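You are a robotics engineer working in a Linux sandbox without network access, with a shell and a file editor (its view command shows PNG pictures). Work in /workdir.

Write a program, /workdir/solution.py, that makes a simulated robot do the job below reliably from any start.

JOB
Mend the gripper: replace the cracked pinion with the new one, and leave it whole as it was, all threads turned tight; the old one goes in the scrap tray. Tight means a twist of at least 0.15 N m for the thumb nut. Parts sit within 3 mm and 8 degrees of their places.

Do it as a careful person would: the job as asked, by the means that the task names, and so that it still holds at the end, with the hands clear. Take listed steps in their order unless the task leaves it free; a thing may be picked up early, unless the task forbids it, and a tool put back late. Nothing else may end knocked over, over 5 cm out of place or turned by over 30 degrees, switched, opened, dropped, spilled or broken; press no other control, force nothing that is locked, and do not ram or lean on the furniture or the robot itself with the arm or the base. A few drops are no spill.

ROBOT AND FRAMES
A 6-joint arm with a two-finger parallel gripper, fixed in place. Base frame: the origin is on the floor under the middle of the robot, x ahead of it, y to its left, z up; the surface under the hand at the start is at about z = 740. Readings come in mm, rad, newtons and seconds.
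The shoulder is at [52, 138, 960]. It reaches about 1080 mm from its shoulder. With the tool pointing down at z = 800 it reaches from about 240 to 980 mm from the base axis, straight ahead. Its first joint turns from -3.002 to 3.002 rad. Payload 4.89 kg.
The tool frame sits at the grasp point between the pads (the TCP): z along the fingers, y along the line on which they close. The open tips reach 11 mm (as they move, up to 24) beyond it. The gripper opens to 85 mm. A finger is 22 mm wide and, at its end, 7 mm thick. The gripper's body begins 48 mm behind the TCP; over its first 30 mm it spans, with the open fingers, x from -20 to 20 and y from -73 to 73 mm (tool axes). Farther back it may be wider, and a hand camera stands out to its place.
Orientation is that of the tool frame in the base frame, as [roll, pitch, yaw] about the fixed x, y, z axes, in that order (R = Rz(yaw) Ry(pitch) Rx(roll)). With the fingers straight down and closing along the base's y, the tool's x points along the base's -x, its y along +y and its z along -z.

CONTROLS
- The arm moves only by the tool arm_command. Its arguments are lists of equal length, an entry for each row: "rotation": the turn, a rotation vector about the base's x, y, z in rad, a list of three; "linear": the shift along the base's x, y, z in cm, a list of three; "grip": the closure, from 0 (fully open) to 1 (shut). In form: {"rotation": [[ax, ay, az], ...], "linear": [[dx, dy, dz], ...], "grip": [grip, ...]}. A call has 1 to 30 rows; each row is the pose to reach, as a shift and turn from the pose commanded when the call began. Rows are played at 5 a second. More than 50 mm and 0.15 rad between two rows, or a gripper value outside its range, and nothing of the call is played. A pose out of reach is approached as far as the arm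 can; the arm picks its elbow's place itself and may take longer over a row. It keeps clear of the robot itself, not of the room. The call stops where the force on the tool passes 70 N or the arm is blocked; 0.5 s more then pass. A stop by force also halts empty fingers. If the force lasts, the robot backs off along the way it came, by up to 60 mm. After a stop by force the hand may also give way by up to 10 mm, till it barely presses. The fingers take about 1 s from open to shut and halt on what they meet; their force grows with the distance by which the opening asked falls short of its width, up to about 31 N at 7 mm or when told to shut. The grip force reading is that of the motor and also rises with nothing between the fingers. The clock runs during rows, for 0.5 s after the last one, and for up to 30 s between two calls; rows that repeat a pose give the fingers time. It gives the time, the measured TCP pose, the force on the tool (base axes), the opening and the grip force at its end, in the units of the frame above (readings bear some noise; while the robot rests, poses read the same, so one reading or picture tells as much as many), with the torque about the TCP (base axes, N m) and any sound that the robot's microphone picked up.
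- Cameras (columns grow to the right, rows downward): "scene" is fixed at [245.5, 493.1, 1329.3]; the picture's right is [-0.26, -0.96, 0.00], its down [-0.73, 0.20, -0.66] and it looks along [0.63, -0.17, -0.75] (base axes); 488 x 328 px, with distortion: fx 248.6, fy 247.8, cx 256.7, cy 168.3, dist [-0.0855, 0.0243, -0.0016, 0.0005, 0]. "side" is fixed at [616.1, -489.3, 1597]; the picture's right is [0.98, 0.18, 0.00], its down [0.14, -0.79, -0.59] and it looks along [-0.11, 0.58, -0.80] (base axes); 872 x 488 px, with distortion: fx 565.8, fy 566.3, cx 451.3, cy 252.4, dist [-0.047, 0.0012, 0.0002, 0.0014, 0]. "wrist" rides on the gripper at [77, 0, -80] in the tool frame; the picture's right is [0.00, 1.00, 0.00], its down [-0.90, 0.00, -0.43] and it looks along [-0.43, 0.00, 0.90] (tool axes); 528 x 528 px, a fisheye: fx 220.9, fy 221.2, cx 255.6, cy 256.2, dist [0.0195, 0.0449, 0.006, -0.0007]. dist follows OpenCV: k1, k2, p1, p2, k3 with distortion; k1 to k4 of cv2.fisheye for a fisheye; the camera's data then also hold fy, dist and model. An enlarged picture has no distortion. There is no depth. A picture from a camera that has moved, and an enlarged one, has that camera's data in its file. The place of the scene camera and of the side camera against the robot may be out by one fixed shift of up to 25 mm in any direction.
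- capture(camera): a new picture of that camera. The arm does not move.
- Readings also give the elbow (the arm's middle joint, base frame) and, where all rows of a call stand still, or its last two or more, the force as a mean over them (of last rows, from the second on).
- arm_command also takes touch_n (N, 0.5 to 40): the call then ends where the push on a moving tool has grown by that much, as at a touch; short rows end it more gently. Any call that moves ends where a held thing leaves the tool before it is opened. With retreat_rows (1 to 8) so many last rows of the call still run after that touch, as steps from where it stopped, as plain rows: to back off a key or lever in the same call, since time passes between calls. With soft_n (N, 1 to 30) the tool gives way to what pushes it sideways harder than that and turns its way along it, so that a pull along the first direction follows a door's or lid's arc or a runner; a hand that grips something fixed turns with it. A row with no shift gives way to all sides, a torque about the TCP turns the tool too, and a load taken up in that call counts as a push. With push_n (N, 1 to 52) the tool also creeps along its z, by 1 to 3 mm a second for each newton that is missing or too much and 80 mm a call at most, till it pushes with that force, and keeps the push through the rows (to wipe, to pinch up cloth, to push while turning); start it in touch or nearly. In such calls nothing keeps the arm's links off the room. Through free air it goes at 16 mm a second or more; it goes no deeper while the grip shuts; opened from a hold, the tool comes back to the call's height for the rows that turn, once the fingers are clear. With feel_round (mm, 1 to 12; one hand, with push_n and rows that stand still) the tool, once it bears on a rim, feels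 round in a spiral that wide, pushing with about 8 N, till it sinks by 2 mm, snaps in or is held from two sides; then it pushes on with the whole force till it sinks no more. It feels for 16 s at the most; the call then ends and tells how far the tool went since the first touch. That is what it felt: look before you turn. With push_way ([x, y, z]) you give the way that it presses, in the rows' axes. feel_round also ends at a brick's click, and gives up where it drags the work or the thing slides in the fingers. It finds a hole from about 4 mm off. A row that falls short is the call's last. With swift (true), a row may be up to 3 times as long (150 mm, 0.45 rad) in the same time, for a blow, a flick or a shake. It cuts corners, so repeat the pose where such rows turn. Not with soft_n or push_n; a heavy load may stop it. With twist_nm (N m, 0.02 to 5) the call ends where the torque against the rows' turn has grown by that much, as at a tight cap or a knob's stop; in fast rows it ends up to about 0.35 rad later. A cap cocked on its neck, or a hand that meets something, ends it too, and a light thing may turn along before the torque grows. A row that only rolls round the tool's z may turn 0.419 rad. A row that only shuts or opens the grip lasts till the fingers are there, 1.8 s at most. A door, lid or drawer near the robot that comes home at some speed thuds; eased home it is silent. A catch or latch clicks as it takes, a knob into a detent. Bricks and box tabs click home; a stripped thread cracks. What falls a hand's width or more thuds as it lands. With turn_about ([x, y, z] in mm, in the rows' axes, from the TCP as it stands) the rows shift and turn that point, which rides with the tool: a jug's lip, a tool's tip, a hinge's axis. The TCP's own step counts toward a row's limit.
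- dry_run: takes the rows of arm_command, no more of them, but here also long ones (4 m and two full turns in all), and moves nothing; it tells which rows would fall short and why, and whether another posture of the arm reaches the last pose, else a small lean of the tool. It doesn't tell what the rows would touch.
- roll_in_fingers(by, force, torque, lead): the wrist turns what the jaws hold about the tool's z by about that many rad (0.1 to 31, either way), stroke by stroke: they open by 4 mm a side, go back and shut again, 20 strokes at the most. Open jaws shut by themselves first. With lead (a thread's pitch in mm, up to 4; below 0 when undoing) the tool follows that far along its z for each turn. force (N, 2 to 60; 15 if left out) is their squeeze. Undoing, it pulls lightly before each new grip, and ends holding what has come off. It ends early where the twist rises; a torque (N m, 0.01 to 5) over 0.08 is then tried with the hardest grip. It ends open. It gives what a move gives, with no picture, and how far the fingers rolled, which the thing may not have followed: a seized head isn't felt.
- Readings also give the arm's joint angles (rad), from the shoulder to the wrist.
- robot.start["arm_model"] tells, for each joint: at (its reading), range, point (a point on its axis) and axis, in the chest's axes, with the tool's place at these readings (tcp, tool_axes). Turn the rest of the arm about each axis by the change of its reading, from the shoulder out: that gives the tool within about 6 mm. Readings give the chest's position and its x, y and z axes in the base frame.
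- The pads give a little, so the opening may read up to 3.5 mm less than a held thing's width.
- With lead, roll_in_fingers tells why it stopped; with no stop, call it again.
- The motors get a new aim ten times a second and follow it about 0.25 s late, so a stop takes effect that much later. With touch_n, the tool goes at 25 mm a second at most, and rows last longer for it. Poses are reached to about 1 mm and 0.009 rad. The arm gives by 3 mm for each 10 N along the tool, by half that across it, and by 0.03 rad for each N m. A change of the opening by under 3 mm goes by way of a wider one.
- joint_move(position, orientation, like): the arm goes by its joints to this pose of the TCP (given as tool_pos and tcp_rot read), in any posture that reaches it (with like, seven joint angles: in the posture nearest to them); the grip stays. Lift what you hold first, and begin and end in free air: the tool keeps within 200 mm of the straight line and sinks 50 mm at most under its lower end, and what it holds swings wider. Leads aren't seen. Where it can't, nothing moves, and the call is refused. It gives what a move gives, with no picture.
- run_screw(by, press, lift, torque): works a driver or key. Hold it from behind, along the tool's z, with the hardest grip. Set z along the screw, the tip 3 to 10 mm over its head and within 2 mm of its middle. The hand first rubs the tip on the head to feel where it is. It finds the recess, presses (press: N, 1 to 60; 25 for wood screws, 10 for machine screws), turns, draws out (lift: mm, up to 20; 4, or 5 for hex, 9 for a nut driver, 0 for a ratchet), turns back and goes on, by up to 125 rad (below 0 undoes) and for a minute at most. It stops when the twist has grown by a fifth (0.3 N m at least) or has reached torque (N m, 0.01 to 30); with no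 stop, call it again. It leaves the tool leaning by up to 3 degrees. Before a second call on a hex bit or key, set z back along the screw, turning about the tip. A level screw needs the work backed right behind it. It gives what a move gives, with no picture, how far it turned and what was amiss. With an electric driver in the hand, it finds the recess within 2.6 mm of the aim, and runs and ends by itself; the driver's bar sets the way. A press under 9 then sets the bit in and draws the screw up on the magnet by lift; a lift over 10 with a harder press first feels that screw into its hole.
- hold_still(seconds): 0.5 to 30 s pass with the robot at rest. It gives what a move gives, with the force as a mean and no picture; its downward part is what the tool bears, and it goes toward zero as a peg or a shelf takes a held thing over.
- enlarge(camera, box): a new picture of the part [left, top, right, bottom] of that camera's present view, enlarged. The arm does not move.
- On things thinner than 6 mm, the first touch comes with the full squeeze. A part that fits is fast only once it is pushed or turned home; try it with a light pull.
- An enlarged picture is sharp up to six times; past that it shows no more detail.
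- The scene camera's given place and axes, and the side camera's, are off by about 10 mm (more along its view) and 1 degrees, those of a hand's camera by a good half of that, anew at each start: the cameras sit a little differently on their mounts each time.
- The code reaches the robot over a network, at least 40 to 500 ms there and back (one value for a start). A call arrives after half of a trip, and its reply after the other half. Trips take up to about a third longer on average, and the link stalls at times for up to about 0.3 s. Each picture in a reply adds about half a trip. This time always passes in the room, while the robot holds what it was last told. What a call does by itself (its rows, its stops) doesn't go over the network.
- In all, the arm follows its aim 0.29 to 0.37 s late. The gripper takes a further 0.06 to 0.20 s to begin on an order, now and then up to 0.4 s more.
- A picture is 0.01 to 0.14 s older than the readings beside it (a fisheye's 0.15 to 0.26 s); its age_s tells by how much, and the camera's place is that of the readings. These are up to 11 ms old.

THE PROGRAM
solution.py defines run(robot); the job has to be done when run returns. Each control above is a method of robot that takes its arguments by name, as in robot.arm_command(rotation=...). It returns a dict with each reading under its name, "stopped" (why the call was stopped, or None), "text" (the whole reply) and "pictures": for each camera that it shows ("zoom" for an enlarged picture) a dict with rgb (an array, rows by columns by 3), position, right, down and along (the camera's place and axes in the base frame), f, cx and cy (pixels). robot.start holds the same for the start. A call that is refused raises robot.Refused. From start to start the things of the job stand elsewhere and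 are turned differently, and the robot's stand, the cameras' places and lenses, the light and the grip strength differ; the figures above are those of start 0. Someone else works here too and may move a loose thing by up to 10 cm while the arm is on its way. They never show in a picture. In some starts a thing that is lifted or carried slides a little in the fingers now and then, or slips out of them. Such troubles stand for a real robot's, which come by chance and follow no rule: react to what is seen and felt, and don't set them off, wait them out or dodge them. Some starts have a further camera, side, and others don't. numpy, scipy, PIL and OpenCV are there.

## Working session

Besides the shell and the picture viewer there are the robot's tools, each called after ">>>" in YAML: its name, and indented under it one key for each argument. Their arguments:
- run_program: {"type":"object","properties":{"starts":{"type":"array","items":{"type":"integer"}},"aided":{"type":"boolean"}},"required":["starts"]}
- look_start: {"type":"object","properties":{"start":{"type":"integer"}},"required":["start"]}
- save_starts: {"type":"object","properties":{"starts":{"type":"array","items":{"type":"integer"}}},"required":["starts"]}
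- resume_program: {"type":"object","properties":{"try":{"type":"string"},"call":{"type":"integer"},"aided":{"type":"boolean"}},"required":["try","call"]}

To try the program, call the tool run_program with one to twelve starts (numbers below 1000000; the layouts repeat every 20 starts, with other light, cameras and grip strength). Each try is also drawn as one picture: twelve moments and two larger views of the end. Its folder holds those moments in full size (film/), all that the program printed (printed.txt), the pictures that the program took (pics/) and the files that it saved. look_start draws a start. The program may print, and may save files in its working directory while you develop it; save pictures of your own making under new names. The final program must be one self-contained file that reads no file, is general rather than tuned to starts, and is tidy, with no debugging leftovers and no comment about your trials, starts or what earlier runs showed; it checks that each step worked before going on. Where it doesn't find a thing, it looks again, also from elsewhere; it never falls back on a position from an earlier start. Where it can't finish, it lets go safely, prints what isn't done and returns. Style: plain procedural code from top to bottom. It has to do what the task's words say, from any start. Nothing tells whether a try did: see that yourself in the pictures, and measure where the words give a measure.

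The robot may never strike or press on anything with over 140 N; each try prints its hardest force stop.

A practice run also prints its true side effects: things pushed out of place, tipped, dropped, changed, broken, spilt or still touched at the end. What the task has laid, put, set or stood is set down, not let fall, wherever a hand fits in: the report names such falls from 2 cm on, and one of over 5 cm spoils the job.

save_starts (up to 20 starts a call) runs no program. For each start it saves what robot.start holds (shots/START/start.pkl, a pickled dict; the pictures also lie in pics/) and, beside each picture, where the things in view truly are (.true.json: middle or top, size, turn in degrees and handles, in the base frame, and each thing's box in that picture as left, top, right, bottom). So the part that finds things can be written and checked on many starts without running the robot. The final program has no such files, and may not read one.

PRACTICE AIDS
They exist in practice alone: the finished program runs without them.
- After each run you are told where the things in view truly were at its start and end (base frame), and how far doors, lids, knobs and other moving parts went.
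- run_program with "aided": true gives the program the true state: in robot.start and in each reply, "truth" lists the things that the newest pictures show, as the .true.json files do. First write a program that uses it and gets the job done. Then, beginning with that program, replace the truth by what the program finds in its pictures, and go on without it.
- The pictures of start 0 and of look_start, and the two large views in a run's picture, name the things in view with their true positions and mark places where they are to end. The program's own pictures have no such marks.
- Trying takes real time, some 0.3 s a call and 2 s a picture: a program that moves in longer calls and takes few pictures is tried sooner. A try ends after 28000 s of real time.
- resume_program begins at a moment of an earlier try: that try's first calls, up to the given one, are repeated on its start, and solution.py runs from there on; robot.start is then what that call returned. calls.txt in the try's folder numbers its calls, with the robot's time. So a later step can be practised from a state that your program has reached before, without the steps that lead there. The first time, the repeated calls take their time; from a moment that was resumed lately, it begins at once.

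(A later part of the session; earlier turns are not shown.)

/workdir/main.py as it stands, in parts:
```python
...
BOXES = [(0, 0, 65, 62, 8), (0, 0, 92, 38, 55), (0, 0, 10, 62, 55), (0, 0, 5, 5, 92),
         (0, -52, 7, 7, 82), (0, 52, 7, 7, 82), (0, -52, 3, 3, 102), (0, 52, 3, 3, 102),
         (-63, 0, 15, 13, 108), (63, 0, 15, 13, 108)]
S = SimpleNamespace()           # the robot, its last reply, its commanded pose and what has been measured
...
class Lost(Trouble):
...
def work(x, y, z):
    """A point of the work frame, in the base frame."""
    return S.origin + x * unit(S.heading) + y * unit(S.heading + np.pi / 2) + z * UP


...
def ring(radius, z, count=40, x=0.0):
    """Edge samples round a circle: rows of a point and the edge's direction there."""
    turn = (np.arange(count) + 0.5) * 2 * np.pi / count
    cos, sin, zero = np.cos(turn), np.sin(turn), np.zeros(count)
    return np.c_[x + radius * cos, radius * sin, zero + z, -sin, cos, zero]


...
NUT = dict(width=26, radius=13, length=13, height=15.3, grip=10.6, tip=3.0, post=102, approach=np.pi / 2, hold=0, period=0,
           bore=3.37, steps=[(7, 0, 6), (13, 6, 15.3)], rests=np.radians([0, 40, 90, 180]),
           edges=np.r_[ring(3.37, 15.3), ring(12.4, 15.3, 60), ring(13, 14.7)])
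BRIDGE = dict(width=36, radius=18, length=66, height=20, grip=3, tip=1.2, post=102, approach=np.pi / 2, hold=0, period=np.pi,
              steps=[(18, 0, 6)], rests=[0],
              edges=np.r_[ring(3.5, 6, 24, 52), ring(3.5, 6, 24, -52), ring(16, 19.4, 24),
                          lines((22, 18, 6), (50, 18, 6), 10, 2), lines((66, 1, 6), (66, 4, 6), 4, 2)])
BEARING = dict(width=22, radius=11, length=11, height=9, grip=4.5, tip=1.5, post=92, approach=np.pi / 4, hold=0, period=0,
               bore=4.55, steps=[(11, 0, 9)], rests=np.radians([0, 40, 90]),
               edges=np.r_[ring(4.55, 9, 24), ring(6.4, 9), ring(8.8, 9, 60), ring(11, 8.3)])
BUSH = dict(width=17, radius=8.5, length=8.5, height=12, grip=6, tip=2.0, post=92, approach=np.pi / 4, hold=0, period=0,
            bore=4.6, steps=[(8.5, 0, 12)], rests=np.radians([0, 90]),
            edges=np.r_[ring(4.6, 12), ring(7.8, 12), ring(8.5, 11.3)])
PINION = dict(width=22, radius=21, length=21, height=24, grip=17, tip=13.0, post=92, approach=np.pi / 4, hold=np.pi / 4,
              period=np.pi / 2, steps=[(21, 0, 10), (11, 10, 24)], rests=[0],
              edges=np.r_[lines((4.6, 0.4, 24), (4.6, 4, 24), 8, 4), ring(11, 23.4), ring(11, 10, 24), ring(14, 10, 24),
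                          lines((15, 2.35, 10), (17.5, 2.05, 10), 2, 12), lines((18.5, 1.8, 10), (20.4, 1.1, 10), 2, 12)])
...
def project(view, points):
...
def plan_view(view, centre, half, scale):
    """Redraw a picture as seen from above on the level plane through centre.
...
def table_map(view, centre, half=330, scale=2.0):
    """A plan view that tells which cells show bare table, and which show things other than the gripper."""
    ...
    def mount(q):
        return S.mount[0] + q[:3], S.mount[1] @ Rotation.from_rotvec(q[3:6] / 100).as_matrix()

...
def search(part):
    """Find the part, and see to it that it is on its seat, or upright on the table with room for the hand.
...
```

```bash
cd /workdir; cat > show.sh <<'E'
#!/bin/bash
# compact view of a log
python - "$@" <<'P'
import sys,re
for f in sys.argv[1:]:
    print("==",f); fits=[]
    for l in open(f"/workdir/runs/{f}/log.txt"):
        l=l.rstrip()
        m=re.match(r"\[(\S+)\]   fit (.*?) \[(.*?)\] tilt (\d+) yaw (\S+) (\S+)",l)
        if m:
            fits.append(f"{m[4]}:{m[6]}"); t=m[1]; continue
        if re.search(r"touch|pull|blob|tray|in hand|standing|carry|marks|calibration|was let fall|RECOVERED|lies| down |slide .* True|nut foot|roll|released",l): continue
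        l=re.sub(r"\s+"," ",l); l=re.sub(r"(\d)\.\d*",r"\1",l); l=l.replace("array","").replace("thumb ","").replace("'TRUE', ","T").replace("(","").replace(")","").replace("[ ","[").replace(" ]","]")
        print(l[:150], " ".join(fits[-4:]) if "grasp" in l or "TROUBLE" in l else ""); fits=[]
P
E
chmod +x show.sh; ./show.sh 020_start{0,1,2}
```

```text
== 020_start0
[183] INJECT near nut [0 -96 80] 
[208] grasp near nut [15 -77 0] 180 [105 , -33 , 61], -4, 4 T[16, -77, 7], 180 0:0.05 40:0.39 90:0.3 180:0.62
[262] grasp near nut [-229 -82 0] 90 [-0, -33 , 57], 0, 10 T[-228, -83, 13], 90 0:0.17 40:0.22 90:0.49 180:0.18
[309] grasp near nut [-268 -114 0] 0 [90, 0, 0], 0, 10 T[-268, -115, 7], 0 0:0.63 40:0.49 90:0.29 180:0.24
[327] missed 0 
[329] TROUBLE the near nut is not between the fingers [-268 -114 27] 
[345] grasp near nut [-326 -147 0] 0 [90, 0, 0], 0, 10 T[-326, -148, 7], 0 0:0.65 40:0.5 90:0.28 180:0.25
[365] INJECT near nut [-294 -141 36] 
[391] grasp near nut [-303 -137 0] 0 [90, 0, 0], 0, 10 T[-303, -138, 7], 0 0:0.63 40:0.46 90:0.3 180:0.25
[414] INJECT near nut [-59 -92 35] 
[439] grasp near nut [-84 -94 0] 0 [75, 0, 0], 0, 10 T[-85, -94, 7], 0 0:0.67 40:0.5 90:0.29 180:0.25
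[584] INJECT far nut [-74 83 41] 
[611] grasp far nut [-94 80 0] 0 [105, 0, 0], 0, 10 T[-95, 80, 7], 0 0:0.67 40:0.48 90:0.3 180:0.26
[634] INJECT far nut [-0 50 110] 
[662] grasp far nut [272 11 -0] 0 [165, 0, 0], -7, 2 T[274, 11, 9], 18 0:0.5 40:0.48 90:0.28 180:0.24
[720] grasp far nut [-238 -79 0] 0 [105, 0, 0], 0, 10 T[-239, -79, 7], 0 0:0.64 40:0.46 90:0.3 180:0.26
[742] INJECT far nut [-18 69 111] 
[768] grasp far nut [-34 78 0] 0 [120, 11, 11], 0, 10 T[-34, 78, 7], 0 0:0.67 40:0.53 90:0.3 180:0.25
[818] grasp far nut [-231 -82 0] 0 [90, 0, 0], 0, 10 T[-231, -82, 7], 0 0:0.64 40:0.47 90:0.29 180:0.23
[910] INJECT bearing [44 -96 35] 
[935] grasp bearing [56 -108 -0] 0 [75, 0, 0], 0, 10 T[57, -108, 4], 0 0:0.79 40:0.45 90:0.2
[956] INJECT bearing [11 -23 100] 
[983] grasp bearing [14 -35 55] 0 [60, 0, 0], 0, 2 T[15, -36, 59], 0 0:0.27 0:0.78 0:0.71
[1031] grasp bearing [-200 -37 -0] 0 [45, 0, 0], 0, 10 T[-201, -36, 4], 0 0:0.81 40:0.47 90:0.24
[1050] INJECT bearing [-85 -71 37] 
[1075] grasp bearing [-112 -63 -0] 0 [90, 0, 0], 0, 4 T[-112, -64, 4], 0 0:0.82 40:0.47 90:0.24
[1118] grasp bearing [-232 -30 -0] 0 [45, 0, 0], 0, 10 T[-233, -30, 4], 0 0:0.8 40:0.47 90:0.25
[1174] INJECT spacer bush [-8 -29 108] 
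[1199] grasp spacer bush [-70 -26 55] 0 [75, 0, 0], 4, 4 T[-71, -26, 61], 180 0:0.17 0:0.82 0:0.61
[1274] TROUBLE the spacer bush was not found [287 155 320] 
[1274] FAILED the spacer bush was not found 
== 020_start1
[191] INJECT near nut [0 -98 68] 
[217] grasp near nut [-11 -84 0] 180 [90 , -22 , 61], 0, 4 T[-12, -83, 7], 180 0:0.03 40:0.41 90:0.32 180:0.59
[275] grasp near nut [-226 -82 0] 90 [0, -33 , 57], 0, 10 T[-223, -82, 13], 90 0:0.17 40:0.23 90:0.48 180:0.23
[328] grasp near nut [-271 -69 0] 0 [90, 0, 0], 0, 10 T[-271, -69, 7], 0 0:0.6 40:0.46 90:0.29 180:0.24
[351] INJECT near nut [-163 -78 36] 
[378] grasp near nut [-184 -76 0] 0 [90, 0, 0], 0, 10 T[-184, -76, 7], 0 0:0.64 40:0.49 90:0.28 180:0.24
[395] INJECT near nut [-165 -77 36] 
[422] grasp near nut [-183 -76 0] 0 [90, 0, 0], 0, 10 T[-183, -76, 7], 0 0:0.64 40:0.47 90:0.29 180:0.23
[574] INJECT far nut [-74 79 39] 
[597] grasp far nut [-135 132 0] 180 [75 , -22 , 61], 0, 4 T[-136, 132, 7], 180 0:0.07 40:0.52 90:0.31 180:0.7
[650] grasp far nut [-225 -118 0] 90 [0, -33 , 57], 0, 10 T[-223, -118, 13], 90 0:0.16 40:0.21 90:0.49 180:0.22
[702] grasp far nut [-243 -68 0] 0 [90, 0, 0], 0, 10 T[-243, -68, 7], 0 0:0.62 40:0.48 90:0.29 180:0.25
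[728] INJECT far nut [-37 85 91] 
[751] grasp far nut [-110 91 0] 180 [-0 , -22 , 61], 0, 10 T[-110, 93, 7], 180 0:0.1 40:0.52 90:0.31 180:0.69
[805] grasp far nut [-225 -120 0] 90 [0, -33 , 57], 0, 10 T[-223, -120, 13], 90 0:0.16 40:0.2 90:0.5 180:0.23
[857] grasp far nut [-242 -69 0] 0 [90, 0, 0], 0, 10 T[-242, -69, 7], 0 0:0.62 40:0.48 90:0.29 180:0.24
[877] INJECT far nut [-194 -1 36] 
[905] grasp far nut [-201 -15 0] 0 [90, 0, 0], 0, 10 T[-202, -16, 7], 0 0:0.64 40:0.48 90:0.3 180:0.24
[994] INJECT bearing [35 -82 64] 
[1020] grasp bearing [35 -87 -0] 0 [90, 0, 0], 0, 10 T[35, -87, 4], 0 0:0.81 40:0.44 90:0.29
[1038] INJECT bearing [25 -63 109] 
[1064] grasp bearing [32 -71 -0] 0 [90, -11, -11], 7, 4 T[33, -71, 4], 0 0:0.81 40:0.44 90:0.32
[1120] grasp bearing [-229 -82 -0] 0 [45, 0, 0], 0, 10 T[-229, -82, 4], 0 0:0.8 40:0.43 90:0.22
[1167] grasp bearing [-262 -45 -0] 0 [45, 0, 0], 0, 10 T[-262, -46, 4], 0 0:0.81 40:0.42 90:0.21
[1186] INJECT bearing [-216 -53 36] 
[1213] grasp bearing [-236 -51 -0] 0 [45, 0, 0], 0, 10 T[-236, -51, 4], 0 0:0.81 40:0.43 90:0.22
[1273] INJECT spacer bush [-27 -63 105] 
[1297] grasp spacer bush [-31 -75 -0] 0 [75, 0, 0], 7, 4 T[-32, -76, 6], 0 0:0.66 90:0.31
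[1344] grasp spacer bush [-223 -99 -0] 0 [45, 0, 0], 0, 10 T[-223, -100, 6], 0 0:0.66 90:0.32
[1369] INJECT spacer bush [-50 -89 36] 
[1394] grasp spacer bush [-62 -99 -0] 90 [-43, -11 , 61], 0, 10 T[-64, -99, 9], 90 0:0.26 90:0.53
[1447] grasp spacer bush [-240 -119 -0] 0 [45, 0, 0], 0, 10 T[-240, -119, 6], 180 0:0.65 90:0.31
[1469] INJECT spacer bush [-91 -97 36] 
[1494] grasp spacer bush [-111 -98 -0] 0 [45, 0, 0], 0, 10 T[-112, -99, 6], 180 0:0.67 90:0.3
== 020_start2
[185] INJECT near nut [-1 -87 106] 
[211] grasp near nut [-63 -96 0] 180 [90 , -22 , 61], 0, 10 T[-63, -96, 7], 180 0:0.01 40:0.42 90:0.29 180:0.63
[260] grasp near nut [-227 -75 0] 90 [0, -33 , 57], 0, 10 T[-225, -76, 13], 90 0:0.16 40:0.2 90:0.48 180:0.24
[310] grasp near nut [-275 -69 0] 0 [90, 0, 0], 0, 10 T[-274, -70, 7], 0 0:0.62 40:0.51 90:0.27 180:0.25
[337] INJECT near nut [-32 -83 102] 
[364] grasp near nut [87 -80 0] 180 [90 , -22 , 61], 0, 10 T[88, -81, 7], 180 0:-0.01 40:0.42 90:0.29 180:0.61
[397] stop stopped in row 7: the arm was blocked hand on something outside; the commanded pose is now the measured one [-207 -83 33] 26 
[424] grasp near nut [-228 -80 0] 90 [1, -33 , 57], 0, 10 T[-226, -81, 13], 90 0:0.15 40:0.2 90:0.49 180:0.2
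[474] grasp near nut [-273 -71 0] 0 [90, 0, 0], 0, 10 T[-273, -71, 7], 0 0:0.6 40:0.5 90:0.26 180:0.25
[501] INJECT near nut [-32 -83 102] 
[527] grasp near nut [-34 -95 0] 0 [75, 0, 0], 0, 10 T[-35, -96, 7], 0 0:0.62 40:0.52 90:0.28 180:0.24
[676] missed 0 
[677] TROUBLE the far nut is not between the fingers [-115 78 27] 
[690] grasp far nut [-175 151 0] 0 [90, 0, 0], 0, 10 T[-176, 151, 7], 0 0:0.67 40:0.54 90:0.29 180:0.38
[711] INJECT far nut [-18 68 111] 
[738] grasp far nut [-138 72 0] 0 [90, 0, 0], 0, 10 T[-139, 71, 7], 0 0:0.62 40:0.52 90:0.27 180:0.24
[758] INJECT far nut [-122 74 36] 
[784] grasp far nut [-154 75 0] 90 [-8, -33 , 57], 0, 10 T[-151, 76, 13], 90 0:0.17 40:0.2 90:0.49 180:0.22
[834] grasp far nut [-231 -80 0] 0 [90, 0, 0], 0, 10 T[-232, -80, 7], 0 0:0.61 40:0.5 90:0.26 180:0.24
[854] INJECT far nut [-215 -52 36] 
[880] grasp far nut [-229 -41 0] 180 [90 , -22 , 61], 0, 10 T[-229, -42, 7], 180 0:-0.08 40:0.42 90:0.3 180:0.62
[932] grasp far nut [-226 -99 0] 90 [1, -33 , 57], 0, 10 T[-223, -100, 13], 90 0:0.17 40:0.21 90:0.49 180:0.23
[978] grasp far nut [-262 -65 0] 0 [90, 0, 0], 0, 10 T[-262, -66, 7], 0 0:0.61 40:0.52 90:0.26 180:0.24
[1070] INJECT bearing [30 -69 100] 
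[1095] grasp bearing [34 -76 -0] 0 [90, 0, 0], 4, 2 T[35, -76, 4], 0 0:0.79 40:0.47 90:0.24
[1146] grasp bearing [-206 -84 -0] 0 [45, 0, 0], 0, 10 T[-207, -84, 4], 0 0:0.82 40:0.47 90:0.21
[1171] INJECT bearing [-87 -86 35] 
[1196] grasp bearing [-110 -88 -0] 0 [45, 0, 0], 0, 10 T[-111, -88, 4], 0 0:0.82 40:0.47 90:0.22
[1217] INJECT bearing [-22 -53 109] 
[1244] grasp bearing [-22 -55 8] 0 None T[-23, -56, 12], 0 0:0.28 0:0.58 0:0.85
[1258] grasp near nut [-34 -95 0] 0 [90, 0, 0], 0, 10 T[-35, -96, 7], 0 0:0.63 180:0.24
[1308] grasp bearing [-22 -55 8] 0 None T[-23, -56, 12], 0 0:0.28 0:0.58 0:0.85
[1308] TROUBLE the hand cannot get at the bearing [-22 44 320] 
[1308] FAILED the hand cannot get at the bearing 
[1378] INJECT spacer bush [-10 -22 102] 
[1403] grasp spacer bush [-235 -168 0] 90 [-85, -33 , 57], 0, 10 T[-235, -168, 9], 90 0:0.26 90:0.52
[1453] grasp spacer bush [-260 -117 -0] 0 [45, 0, 0], 0, 10 T[-260, -117, 6], 0 0:0.68 90:0.31
[1478] INJECT spacer bush [-50 -90 35] 
[1504] grasp spacer bush [-22 -55 8] 0 None T[-84, -99, 6], 0 0:0.28 0:0.73 0:0.83
[1520] grasp bearing [-22 -54 8] 0 None T[-23, -56, 12], 0 0:0.81
[1520] TROUBLE the hand cannot get at the spacer bush [-22 -55 165] 
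[1520] FAILED the hand cannot get at the spacer bush 
```

```bash
cd /workdir && ./show.sh 020_start{3,4,5} | grep -v "grasp.* 0 \[[0-9-]*, 0, 0\], 0, 10"
```

```text
== 020_start3
[180] INJECT near nut [0 -103 56] 
[227] INJECT near nut [-3 -99 67] 
[252] grasp near nut [17 -70 0] 40 [93, -11 , -11], 7, 1 T[17, -72, 12], 159 0:0.41 40:0.58 90:0.32 180:0.54
[277] stop stopped in row 6: the held thing left the tool; the commanded pose is now the measured one [18 -80 81] 0 
[277] TROUBLE the near nut slipped out of the fingers [18 -80 81] 
[334] TROUBLE the near nut was not found [209 85 320] 0:0.3 0:0.4 0:0.29
[334] FAILED the near nut was not found 
[484] INJECT far nut [0 51 111] 
[507] grasp far nut [67 254 0] 90 [55, 0 , 0], 7, 2 T[70, 253, 13], 90 0:0.16 40:0.25 90:0.48 180:0.25
[559] grasp far nut [-226 -76 0] 90 [-90, -33 , 57], 0, 10 T[-226, -80, 13], 90 0:0.18 40:0.24 90:0.45 180:0.23
[636] INJECT far nut [-28 77 111] 
[681] INJECT far nut [-97 87 36] 
[708] grasp far nut [-94 87 0] 90 [178, 0 , 61], 0, 10 T[-97, 86, 13], 90 0:0.15 40:0.22 90:0.44 180:0.22
[845] INJECT bearing [30 -69 99] 
[869] grasp bearing [39 -80 -0] 0 [90, 0, 0], 0, 2 T[40, -81, 4], 0 0:0.77 40:0.44 90:0.27
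[938] INJECT bearing [-244 -78 36] 
[985] INJECT bearing [-162 -80 35] 
[1108] INJECT spacer bush [-33 -77 60] 
[1143] grasp spacer bush [-23 -92 -0] 90 [-41, 22 , 61], 0, 2 T[-24, -92, 9], 90 0:0.39 0:0.43 0:0.27 90:0.53
[1216] INJECT spacer bush [-162 -115 35] 
[1262] INJECT spacer bush [-152 -108 35] 
== 020_start4
[193] INJECT near nut [1 -95 82] 
[219] grasp near nut [67 -102 0] 180 [90 , -22 , 61], 0, 10 T[68, -102, 7], 180 0:-0.03 40:0.42 90:0.31 180:0.62
[273] grasp near nut [-227 -79 0] 90 [0, -33 , 57], 0, 10 T[-224, -79, 13], 90 0:0.18 40:0.2 90:0.47 180:0.22
[348] INJECT near nut [-61 -85 38] 
[396] INJECT near nut [-25 -77 111] 
[576] INJECT far nut [-52 83 62] 
[674] TROUBLE the far nut was not found [176 15 320] 0:0.14 40:0.16 90:0.19 180:0.15
[674] FAILED the far nut was not found 
[771] INJECT bearing [22 -80 100] 
[796] grasp bearing [-7 -77 0] 0 [90, 0, 0], 4, 4 T[-7, -78, 4], 0 0:0.8 40:0.42 90:0.23
[861] missed 0 
[863] TROUBLE the bearing is not between the fingers [-219 -82 25] 
[901] INJECT bearing [-60 -80 37] 
[927] grasp bearing [-91 -57 0] 0 [45, -11, -11], 0, 2 T[-91, -57, 4], 180 0:0.81 40:0.41 90:0.28
[938] stop stopped in row 3: the force on the tool passed its limit at 70 N the readings are from after the stop; the commanded pose is now the measur 
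[993] INJECT bearing [-195 -83 35] 
[1072] INJECT spacer bush [0 0 101] 
[1096] grasp spacer bush [-12 79 0] 0 None T[-11, -26, 61], 180 0:0.42 90:0.31
[1111] grasp far nut [-52 83 62] 0 False T[-13, 80, 7], 180 0:0.01 180:0.01
[1111] TROUBLE the hand cannot get at the spacer bush [-52 83 165] 
[1111] FAILED the hand cannot get at the spacer bush 
== 020_start5
[158] TROUBLE the near nut slipped out of the fingers [0 -107 84] 
[162] stop stopped in row 1: the held thing left the tool; the commanded pose is now the measured one [-1 -109 82] 0 
[178] grasp near nut [-0 -71 0] 0 [90, -11, -11], 7, 1 T[-1, -70, 10], 26 0:0.59 40:0.4 90:0.35 180:0.28
[255] INJECT near nut [-38 -86 77] 
[282] grasp near nut [-37 -85 0] 0 [75, 0, 0], 0, 4 T[-37, -86, 7], 0 0:0.65 40:0.45 90:0.29 180:0.26
[303] INJECT near nut [-26 -77 111] 
[329] grasp near nut [-18 -94 0] 90 [62, 0 , 0], 0, 4 T[-20, -93, 13], 90 0:0.13 40:0.21 90:0.41 180:0.24
[380] grasp near nut [-237 -83 0] 90 [87, -22 , 61], 0, 10 T[-237, -80, 13], 90 0:0.21 40:0.27 90:0.38 180:0.27
[398] stop stopped in row 8: the held thing left the tool; the commanded pose is now the measured one [-230 -98 67] 0 
[398] TROUBLE the near nut slipped out of the fingers [-230 -98 67] 
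[441] INJECT near nut [-67 -84 58] 
[612] missed 0 
[613] TROUBLE the far nut is not between the fingers [-115 77 27] 
[646] INJECT far nut [-45 102 38] 
[692] INJECT far nut [-0 51 108] 
[718] grasp far nut [-22 85 0] 180 [-75 , -22 , 61], 0, 10 T[-23, 86, 7], 180 0:-0.1 40:0.36 90:0.27 180:0.58
[776] grasp far nut [-222 -76 0] 90 [-0, -33 , 57], 0, 10 T[-220, -77, 13], 90 0:0.18 40:0.21 90:0.47 180:0.19
[855] INJECT far nut [-35 83 102] 
[878] grasp far nut [-76 112 0] 90 [144, 0 , 61], 0, 10 T[-78, 115, 13], 90 0:0.24 40:0.24 90:0.47 180:0.24
[1014] INJECT bearing [45 -96 36] 
[1064] INJECT bearing [31 -70 101] 
[1091] grasp bearing [28 -76 -0] 0 [90, 0, 0], 4, 2 T[28, -76, 4], 0 0:0.79 40:0.43 90:0.25
[1167] INJECT bearing [-195 -77 35] 
[1271] TROUBLE the bearing was not found [259 136 320] 90:0.25 0:0.07 40:0.19 90:0.18
[1271] FAILED the bearing was not found 
[1325] INJECT spacer bush [-29 -87 40] 
[1349] grasp spacer bush [-31 -106 -0] 0 [15, 0, 0], 0, 4 T[-31, -106, 6], 0 0:0.66 90:0.31
[1372] INJECT spacer bush [-17 -62 104] 
[1397] grasp spacer bush [-12 -79 -0] 90 [42, -11 , -11], 0, 4 T[-12, -80, 9], 90 0:0.25 90:0.54
[1445] grasp spacer bush [-263 -65 -0] 90 [-89, -33 , 57], 0, 10 T[-264, -66, 8], 90 0:0.27 90:0.53
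[1519] INJECT spacer bush [-244 -107 36] 
```

```bash
cd /workdir && cat > off.py <<'E'
"""offline helpers: load pictures of a run with its calibration"""
import sys, json, glob, pickle, re
sys.path.insert(0,'/workdir')
import numpy as np, cv2
import main as M
from main import *
np.set_printoptions(precision=2, suppress=True, linewidth=200, legacy="1.25")
M.note=lambda *a:print(*[round(float(x),2) if isinstance(x,(float,np.floating)) else x for x in a])
def state(run,t=0):
    fs=sorted(glob.glob(f'/workdir/runs/{run}/grasp_*.pkl'),key=lambda f:abs(float(f.split('_')[-1][:-4])-t))
    st,i,plan=pickle.load(open(fs[0],'rb')); vars(S).update(st)
    l=open(f'/workdir/runs/{run}/log.txt').readline()
    S.q=np.array(re.search(r'calibration \d+ \[(.*?)\]',l)[1].split(),float); S.run=run
    return S.parts[i],plan
def load(name):
    f=f'/workdir/runs/{S.run}/pics/{name}'
    j=json.load(open(f+'.json')); j['rgb']=np.ascontiguousarray(cv2.imread(f+'.png')[...,::-1])
    ax=np.array([j['right'],j['down'],j['along']]).T@Rotation.from_rotvec(S.q[3:6]/100).as_matrix()
    j['position']=np.array(j['position'])+ax@S.mount[1].T@S.q[:3]; j['axes']=ax
    return j
def pics(run,kind,t0,t1):
    """names of pictures taken between t0 and t1"""
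    calls=[l.split() for l in open(f'/workdir/runs/{run}/calls.txt')]
    word={'wrist':'capture','zoom':'enlarge'}[kind]
    ts=[float(c[1]) for c in calls if word in c[3]]
    fs=sorted(glob.glob(f'/workdir/runs/{run}/pics/*_{kind}.png'),key=lambda f:int(f.split('/')[-1].split('_')[0]))
    fs=[f for f in fs if not f.split('/')[-1].startswith('000_')]
    assert len(fs)==len(ts),(len(fs),len(ts))
    return [(t,f.split('/')[-1][:-4]) for t,f in zip(ts,fs) if t0<=t<=t1]
def draw(view,centre,half=120):
    plan=table_map(view,centre)
    col,_,_=plan_view(view,centre,half,0.6)
    n=int(half/2); c=plan.things.shape[0]//2
    m=np.zeros(plan.things.shape+(3,),np.uint8); m[plan.bare]=(0,70,0); m[plan.things]=(255,255,255); m[plan.seen&~plan.bare&~plan.things]=(120,0,0)
    m=cv2.resize(m[c-n:c+n+1,c-n:c+n+1],col.shape[1::-1],interpolation=cv2.INTER_NEAREST)
    return np.hstack([col[::-1,:,::-1].astype(np.uint8),m[::-1]]),plan
E
head -5 runs/020_start0/calls.txt; python - <<'E'
from off import *
for run,a,b in (('020_start0',1225,1250),('020_start2',1485,1500),('020_start4',580,600),('020_start3',1120,1135)):
    print(run,pics(run,'wrist',a,b))
E
grep -A12 "^\[1199" runs/020_start0/log.txt | cut -c1-170 | tail -9;  grep -A8 "^\[148[0-9].*TROUB" runs/020_start2/log.txt | cut -c1-170; grep -B6 -A3 "blocked" runs/020_start2/log.txt | cut -c1-220;  grep -B3 -A3 "70 N" runs/020_start4/log.txt | cut -c1-300
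```

```text
1 0.1 s capture
2 1.2 s arm_command
3 3.2 s arm_command
4 3.4 s capture
5 5.2 s arm_command
020_start0 [(1235.5, '819_wrist'), (1237.4, '821_wrist'), (1241.2, '823_wrist'), (1244.0, '825_wrist'), (1247.9, '827_wrist')]
020_start2 [(1485.2, '928_wrist'), (1493.8, '932_wrist'), (1497.9, '936_wrist')]
020_start4 [(583.1, '376_wrist'), (590.8, '380_wrist'), (595.2, '385_wrist')]
020_start3 [(1122.4, '747_wrist'), (1126.0, '751_wrist'), (1133.9, '754_wrist')]
[1225.4] released [-190.67  -49.35    2.51] 0.0 16.8
[1235.4]   blob [-185.36  -50.58   -0.  ] 1.59 0.44
[1235.4]   blob [ 11.12 210.73  -0.  ] 0.9 -0.1
[1235.4]   blob [-647.93  -49.21   -0.  ] 1.11 -0.01
[1237.2]   blob [-184.98  -50.49   -0.  ] 1.59 0.37
[1237.2]   blob [-19.67 220.46  -0.  ] 0.86 -0.1
[1237.2]   blob [-647.65  -73.5    -0.  ] 0.7 -0.04
[1241.1]   blob [-195.71  -49.22    0.  ] 2.87 0.23
[1243.9]   blob [-191.03  -49.78    0.  ] 2.24 0.41
[356.4]   fit near thumb nut [ 87.31 -81.76   0.  ] tilt 0 yaw 90 -0.01
[356.4]   fit near thumb nut [ 86.81 -78.73   0.  ] tilt 40 yaw 103 0.42
[356.4]   fit near thumb nut [ 87.27 -82.2    0.  ] tilt 90 yaw 90 0.29
[356.4]   fit near thumb nut [ 87.3  -80.77   0.  ] tilt 180 yaw 90 0.61
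[364.0] grasp near thumb nut [ 87.3  -80.77   0.  ] 180.0 (array([ 90.  , -22.  ,  61.88]), 0, 10) ('TRUE', (array([ 88., -81.,   7.]), 180)) 
[382.5] carry near thumb nut 38 [[87, -81, 36], [36, -80, 103], [-15, -80, 112], [-69, -79, 36], [-119, -78, 36], [-170, -78, 36], [-224, -77, 36]]
[397.9] stop stopped in row 7: the arm was blocked (hand on something outside); the commanded pose is now the measured one [-207.16  -83.4    33.01] 26.2
[397.9] touch [-207.16  -83.4    33.01] [-0.6, 0.0, -0.6]
[399.5] touch [-206.95  -80.92   24.11] [-1.2, 0.3, -0.1]
[400.7] touch [-206.32  -81.27   23.41] [-0.4, -1.1, 1.0]
[920.7]   fit bearing [-91.36 -56.48   0.  ] tilt 40 yaw 91 0.41
[920.7]   fit bearing [-91.52 -56.08   0.  ] tilt 90 yaw 90 0.28
[927.2] grasp bearing [-91.15 -57.03   0.  ] 0.0 (array([ 45., -11., -11.]), 0, 2.5) ('TRUE', (array([-91., -57.,   4.]), 180)) 
[938.9] stop stopped in row 3: the force on the tool passed its limit at 70 N (the readings are from after the stop); the commanded pose is now the measured one [-94.69 -57.26  72.07] 32.4
[944.6] carry bearing 19 [[-91, -57, 60], [-112, -61, 36], [-136, -65, 36], [-159, -69, 36], [-180, -72, 36], [-204, -76, 36], [-227, -80, 36]]
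[953.0] touch [-230.84  -81.09   26.47] [-0.7, -0.5, 0.7]
[954.2] touch [-230.98  -81.09   26.47] [-0.3, 0.2, -0.3]
```

```bash
cd /workdir && python - <<'E'
from off import *
out=[]
for run,t,c in (('020_start4',927,(-91,-57)),('020_start4',583,(-13,80)),('020_start2',1494,(-84,-99)),('020_start3',1134,(-24,-92))):
    state(run,t); ps=pics(run,'wrist',t-8,t+9); print(ps)
    name={927:ps[-2][1],583:ps[-1][1],1494:'932_wrist',1134:'754_wrist'}[t]
    im,plan=draw(load(name),work(*c,0),110); out.append(im)
cv2.imwrite('/tmp/m.png',np.vstack([np.hstack(out[:2]),np.hstack(out[2:])]))
print(pics('020_start4','zoom',915,930))
E
grep -A8 "^\[149[0-9]" runs/020_start2/log.txt | cut -c1-170|head;  grep "^\[59[0-9]" runs/020_start4/log.txt | cut -c1-170|head
```

```text
[(921.1, '589_wrist'), (927.4, '592_wrist'), (929.3, '593_wrist'), (931.7, '595_wrist')]
[(583.1, '376_wrist'), (590.8, '380_wrist')]
[(1493.8, '932_wrist'), (1497.9, '936_wrist')]
[(1126.0, '751_wrist'), (1133.9, '754_wrist'), (1138.7, '758_wrist')]
[(920.9, '588_zoom')]
[1493.7]   blob [378.04 -56.3   -0.  ] 0.3 0.2
[1493.7]   blob [ -84.33 -100.31   -0.  ] 1.57 0.44
[1497.5]   fit spacer bush [-1.1  -0.43 69.  ] tilt 0 yaw 45 0.28
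[1497.5]   fit spacer bush [-18.68 -53.9   55.  ] tilt 0 yaw 45 0.73
[1497.5]   fit spacer bush [-22.12 -55.1    8.  ] tilt 0 yaw 45 0.83
[1504.6] grasp spacer bush [-22.12 -55.1    8.  ] 0.0 None ('TRUE', (array([-84., -99.,   6.]), 0)) 
[1520.1]   fit bearing [-22.55 -54.99   8.  ] tilt 0 yaw 45 0.81
[1520.1] grasp bearing [-22.55 -54.99   8.  ] 0.0 None ('TRUE', (array([-23., -56.,  12.]), 0)) 
[1520.1] TROUBLE the hand cannot get at the spacer bush [-22.61 -55.36 165.  ]
[1520.1] FAILED the hand cannot get at the spacer bush
[590.6]   blob [-11.53  81.58   0.  ] 1.28 1.12
[590.6]   blob [-169.28  106.79   -0.  ] 2.35 -0.01
[594.7]   fit far thumb nut [-13.18  78.06   0.  ] tilt 0 yaw 90 0.14
[594.7]   fit far thumb nut [-12.51  80.36   0.  ] tilt 40 yaw 91 0.19
[594.7]   fit far thumb nut [-12.5   80.27   0.  ] tilt 90 yaw 88 0.18
[594.7]   fit far thumb nut [-14.33  79.48   0.  ] tilt 180 yaw 90 0.12
```

View /tmp/m.png

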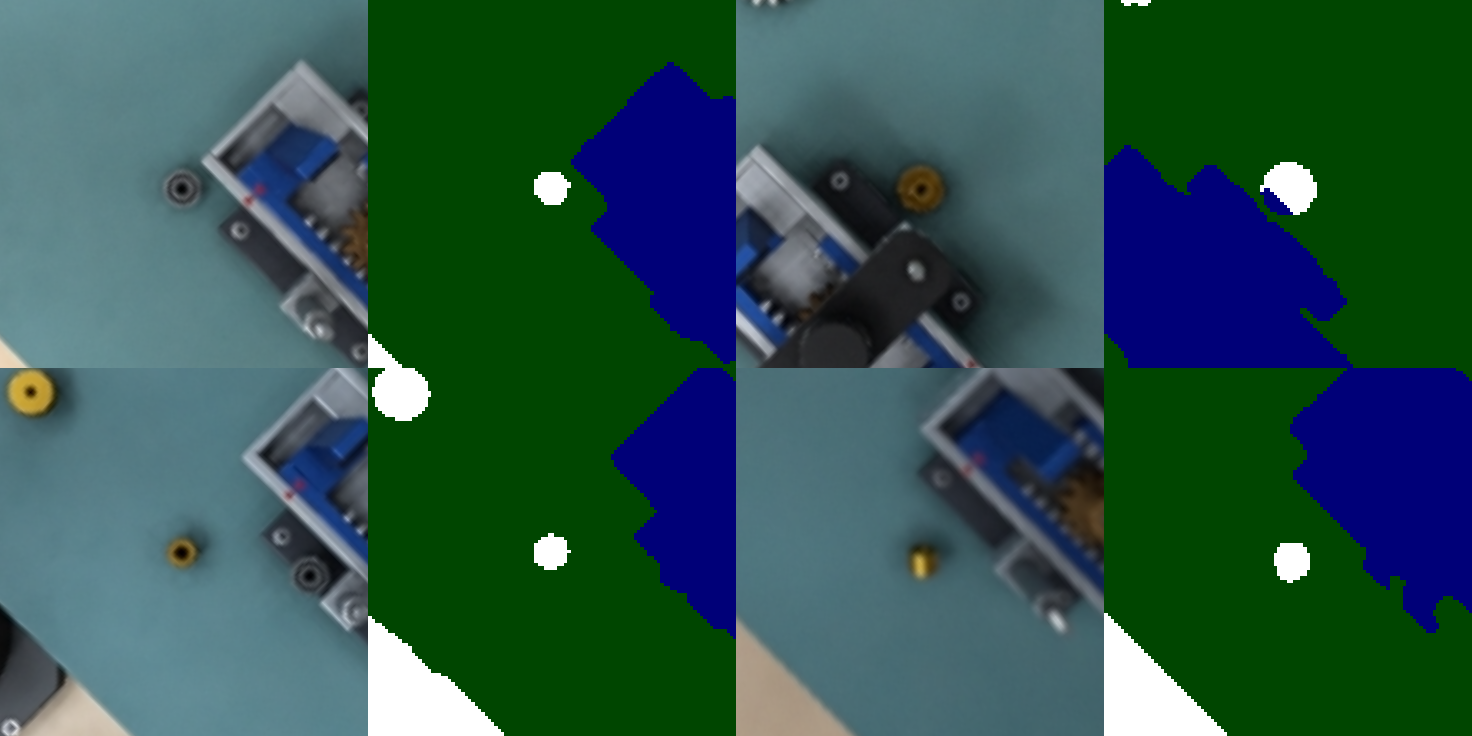

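```bash
cd /workdir && python - <<'E'
from off import *
state('020_start4',927)
out=[]
zs=pics('020_start4','zoom',0,2000)
print(zs[:12], zs[-8:])
for name in [zs[2][1],zs[3][1],zs[4][1],zs[5][1]]+[n for t,n in zs if 595<t<600]+['588_zoom']:
    v=load(name); im=cv2.resize(v['rgb'][...,::-1],None,fx=1.0,fy=1.0).copy()
    for cx,cy,dx,dy,top in BOXES:
        P=[work(cx+a*dx,cy+b*dy,top) for a,b in ((-1,-1),(1,-1),(1,1),(-1,1))]
        cv2.polylines(im,[(project(v,P)*16).astype(np.int32)],True,(0,255,0),1,cv2.LINE_AA,4)
    b=np.zeros((528,528,3),np.uint8); b[:im.shape[0],:im.shape[1]]=im[:528,:528]; out.append(b)
cv2.imwrite('/tmp/m.png',np.vstack([np.hstack(out[:3]),np.hstack(out[3:6])]))
E
```

```text
[(6.1, '007_zoom'), (8.8, '009_zoom'), (11.9, '012_zoom'), (14.3, '014_zoom'), (17.2, '017_zoom'), (21.4, '019_zoom'), (25.4, '022_zoom'), (29.4, '024_zoom'), (31.9, '027_zoom'), (34.9, '029_zoom'), (57.7, '049_zoom'), (162.4, '116_zoom')] [(989.6, '634_zoom'), (1013.0, '646_zoom'), (1036.9, '664_zoom'), (1044.2, '667_zoom'), (1055.1, '675_zoom'), (1065.8, '685_zoom'), (1091.3, '696_zoom'), (1111.4, '705_zoom')]Traceback (most recent call last):
  File "<stdin>", line 12, in <module>
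    return _nx.concatenate(arrs, 0, dtype=dtype, casting=casting)
           ~~~~~~~~~~~~~~~^^^^^^^^^^^^^^^^^^^^^^^^^^^^^^^^^^^^^^^
ValueError: all the input array dimensions except for the concatenation axis must match exactly, but along dimension 1, the array at index 0 has size 1584 and the array at index 1 has size 1056
```

View /tmp/m.png

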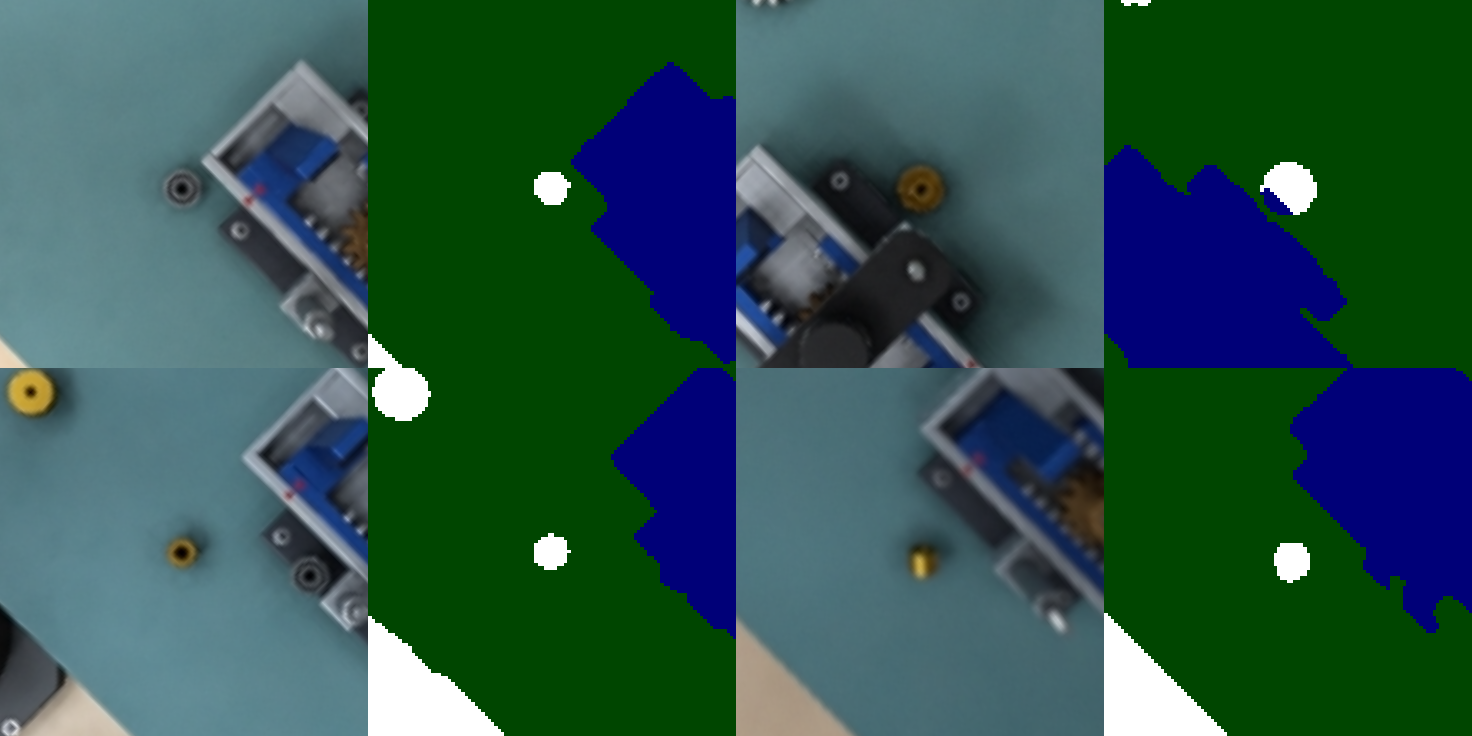

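```bash
cd /workdir && python - <<'E'
from off import *
out=[]
for run,t0,t1 in (('020_start0',5,7),('020_start0',1188,1194),('020_start2',1495,1499),('020_start4',8,9)):
    state(run,927)
    name=pics(run,'zoom',t0,t1)[-1][1]
    v=load(name); k=1.45; im=cv2.resize(v['rgb'][...,::-1],None,fx=k,fy=k,interpolation=cv2.INTER_CUBIC).copy()
    for cx,cy,dx,dy,top in BOXES:
        P=[work(cx+a*dx,cy+b*dy,top) for a,b in ((-1,-1),(1,-1),(1,1),(-1,1))]
        cv2.polylines(im,[(((project(v,P)+.5)*k-.5)*16).astype(np.int32)],True,(0,255,0),1,cv2.LINE_AA,4)
    b=np.zeros((560,766,3),np.uint8); im=im[100:660,:766]; b[:im.shape[0],:im.shape[1]]=im; out.append(b)
cv2.imwrite('/tmp/m.png',np.vstack([np.hstack(out[:2]),np.hstack(out[2:])]))
E
```

```text
(no output)
```

View /tmp/m.png

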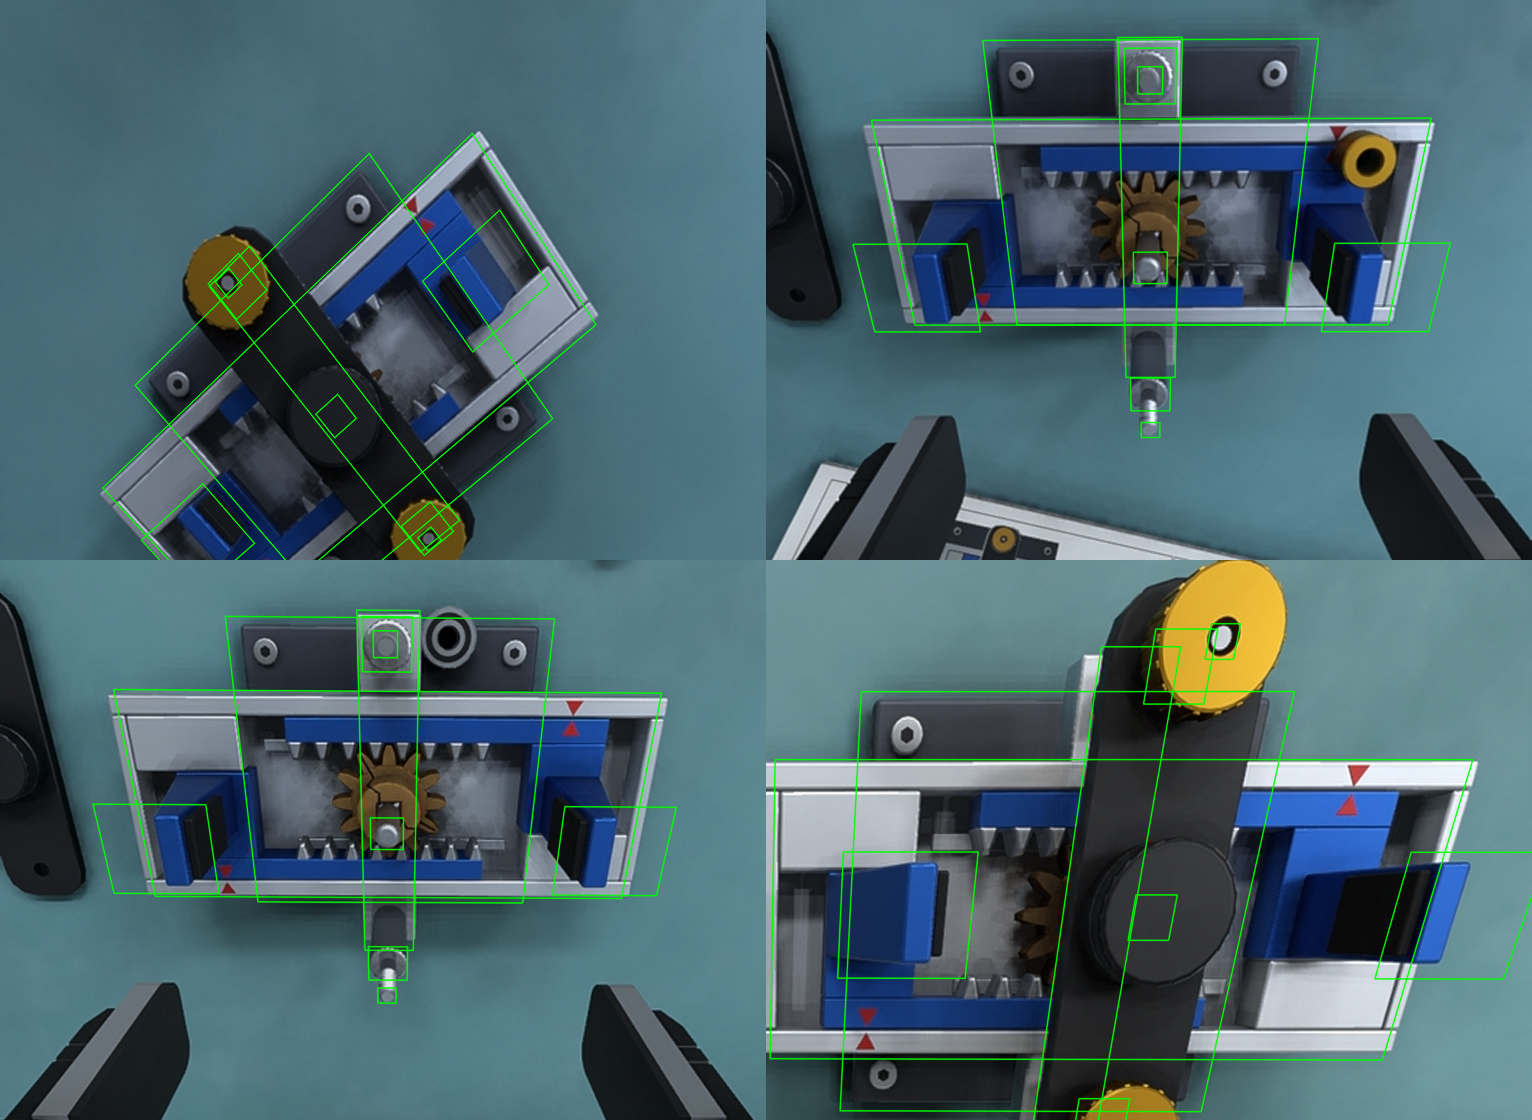

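```bash
cd /workdir && python - <<'E'
from off import *
import collections
K={'thumb nut':NUT,'shaft bearing':BEARING,'spacer bush':BUSH,'bearing bridge':BRIDGE,'new pinion':PINION,'cracked pinion':PINION}
R=collections.defaultdict(list)
for f in sorted(glob.glob('runs/020_start*/view_*.pkl')):
    view,foot,yaw,T,o,h=pickle.load(open(f,'rb'))
    im=np.log(cv2.GaussianBlur(view['rgb'].astype(np.float32),(0,0),1.5)+6); w=im[...,0]-im[...,2]
    for t in T:
        if t['name'] in K and 'centre' in t:
            k=K[t['name']]; c=np.array(t['centre'])
            pts=ring(0.65*k['radius'],0)[:,:3]+c+[0,0,k['height']*0.3]
            p=project(view,pts)
            if p.min()>0 and p[:,0].max()<w.shape[1] and p[:,1].max()<w.shape[0] and (np.linalg.norm((c-foot)[:2])<15 or c[2]>750 and t['name']!='thumb nut'):
                R[t['name'],f.split('/')[1]].append(np.median(map_coordinates(w,p.T[::-1],order=1)))
for k in sorted(R): print(k,np.round([min(R[k]),max(R[k])],2),len(R[k]))
E
cat runs/0{19,20}_start*/log.txt | grep blob | awk '{print $NF}' | sort -n | awk '{b=int($1*10+100)-100; h[b]++} END{for(k in h) print k/10,h[k]}' | sort -n | tr '\n' ';'
```

```text
('bearing bridge', '020_start3') [-0.13 -0.13] 1
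('bearing bridge', '020_start4') [-0.07 -0.07] 1
('cracked pinion', '020_start0') [0.64 0.66] 2
('cracked pinion', '020_start2') [0.7  0.71] 3
('cracked pinion', '020_start3') [-0.13  0.7 ] 2
('cracked pinion', '020_start4') [-0.07 -0.07] 1
('new pinion', '020_start4') [-0.03 -0.03] 1
('new pinion', '020_start5') [-0.  0.] 3
('shaft bearing', '020_start0') [-0.17 -0.14] 8
('shaft bearing', '020_start1') [0.   0.02] 8
('shaft bearing', '020_start2') [-0.14 -0.1 ] 10
('shaft bearing', '020_start3') [-0.1  -0.08] 8
('shaft bearing', '020_start4') [-0.03 -0.02] 10
('shaft bearing', '020_start5') [-0.03 -0.01] 6
('spacer bush', '020_start0') [1.3  1.42] 3
('spacer bush', '020_start1') [1.55 1.62] 8
('spacer bush', '020_start2') [1.29 1.48] 6
('spacer bush', '020_start3') [1.34 1.51] 7
('spacer bush', '020_start4') [1.51 1.51] 1
('spacer bush', '020_start5') [1.44 1.6 ] 8
('thumb nut', '020_start0') [1.09 1.6 ] 18
('thumb nut', '020_start1') [1.16 1.76] 18
('thumb nut', '020_start2') [0.65 1.58] 22
('thumb nut', '020_start3') [1.11 1.56] 13
('thumb nut', '020_start4') [-0.06  1.6 ] 14
('thumb nut', '020_start5') [0.68 1.63] 21
-0.5 2;-0.4 6;-0.3 4;-0.2 30;-0.1 123;0 38;0.1 14;0.2 6;0.3 4;0.4 18;0.5 22;0.6 11;0.7 4;0.8 29;0.9 33;1 10;1.1 5;1.3 10;1.4 39;1.5 8;1.6 14;1.8 1;
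```

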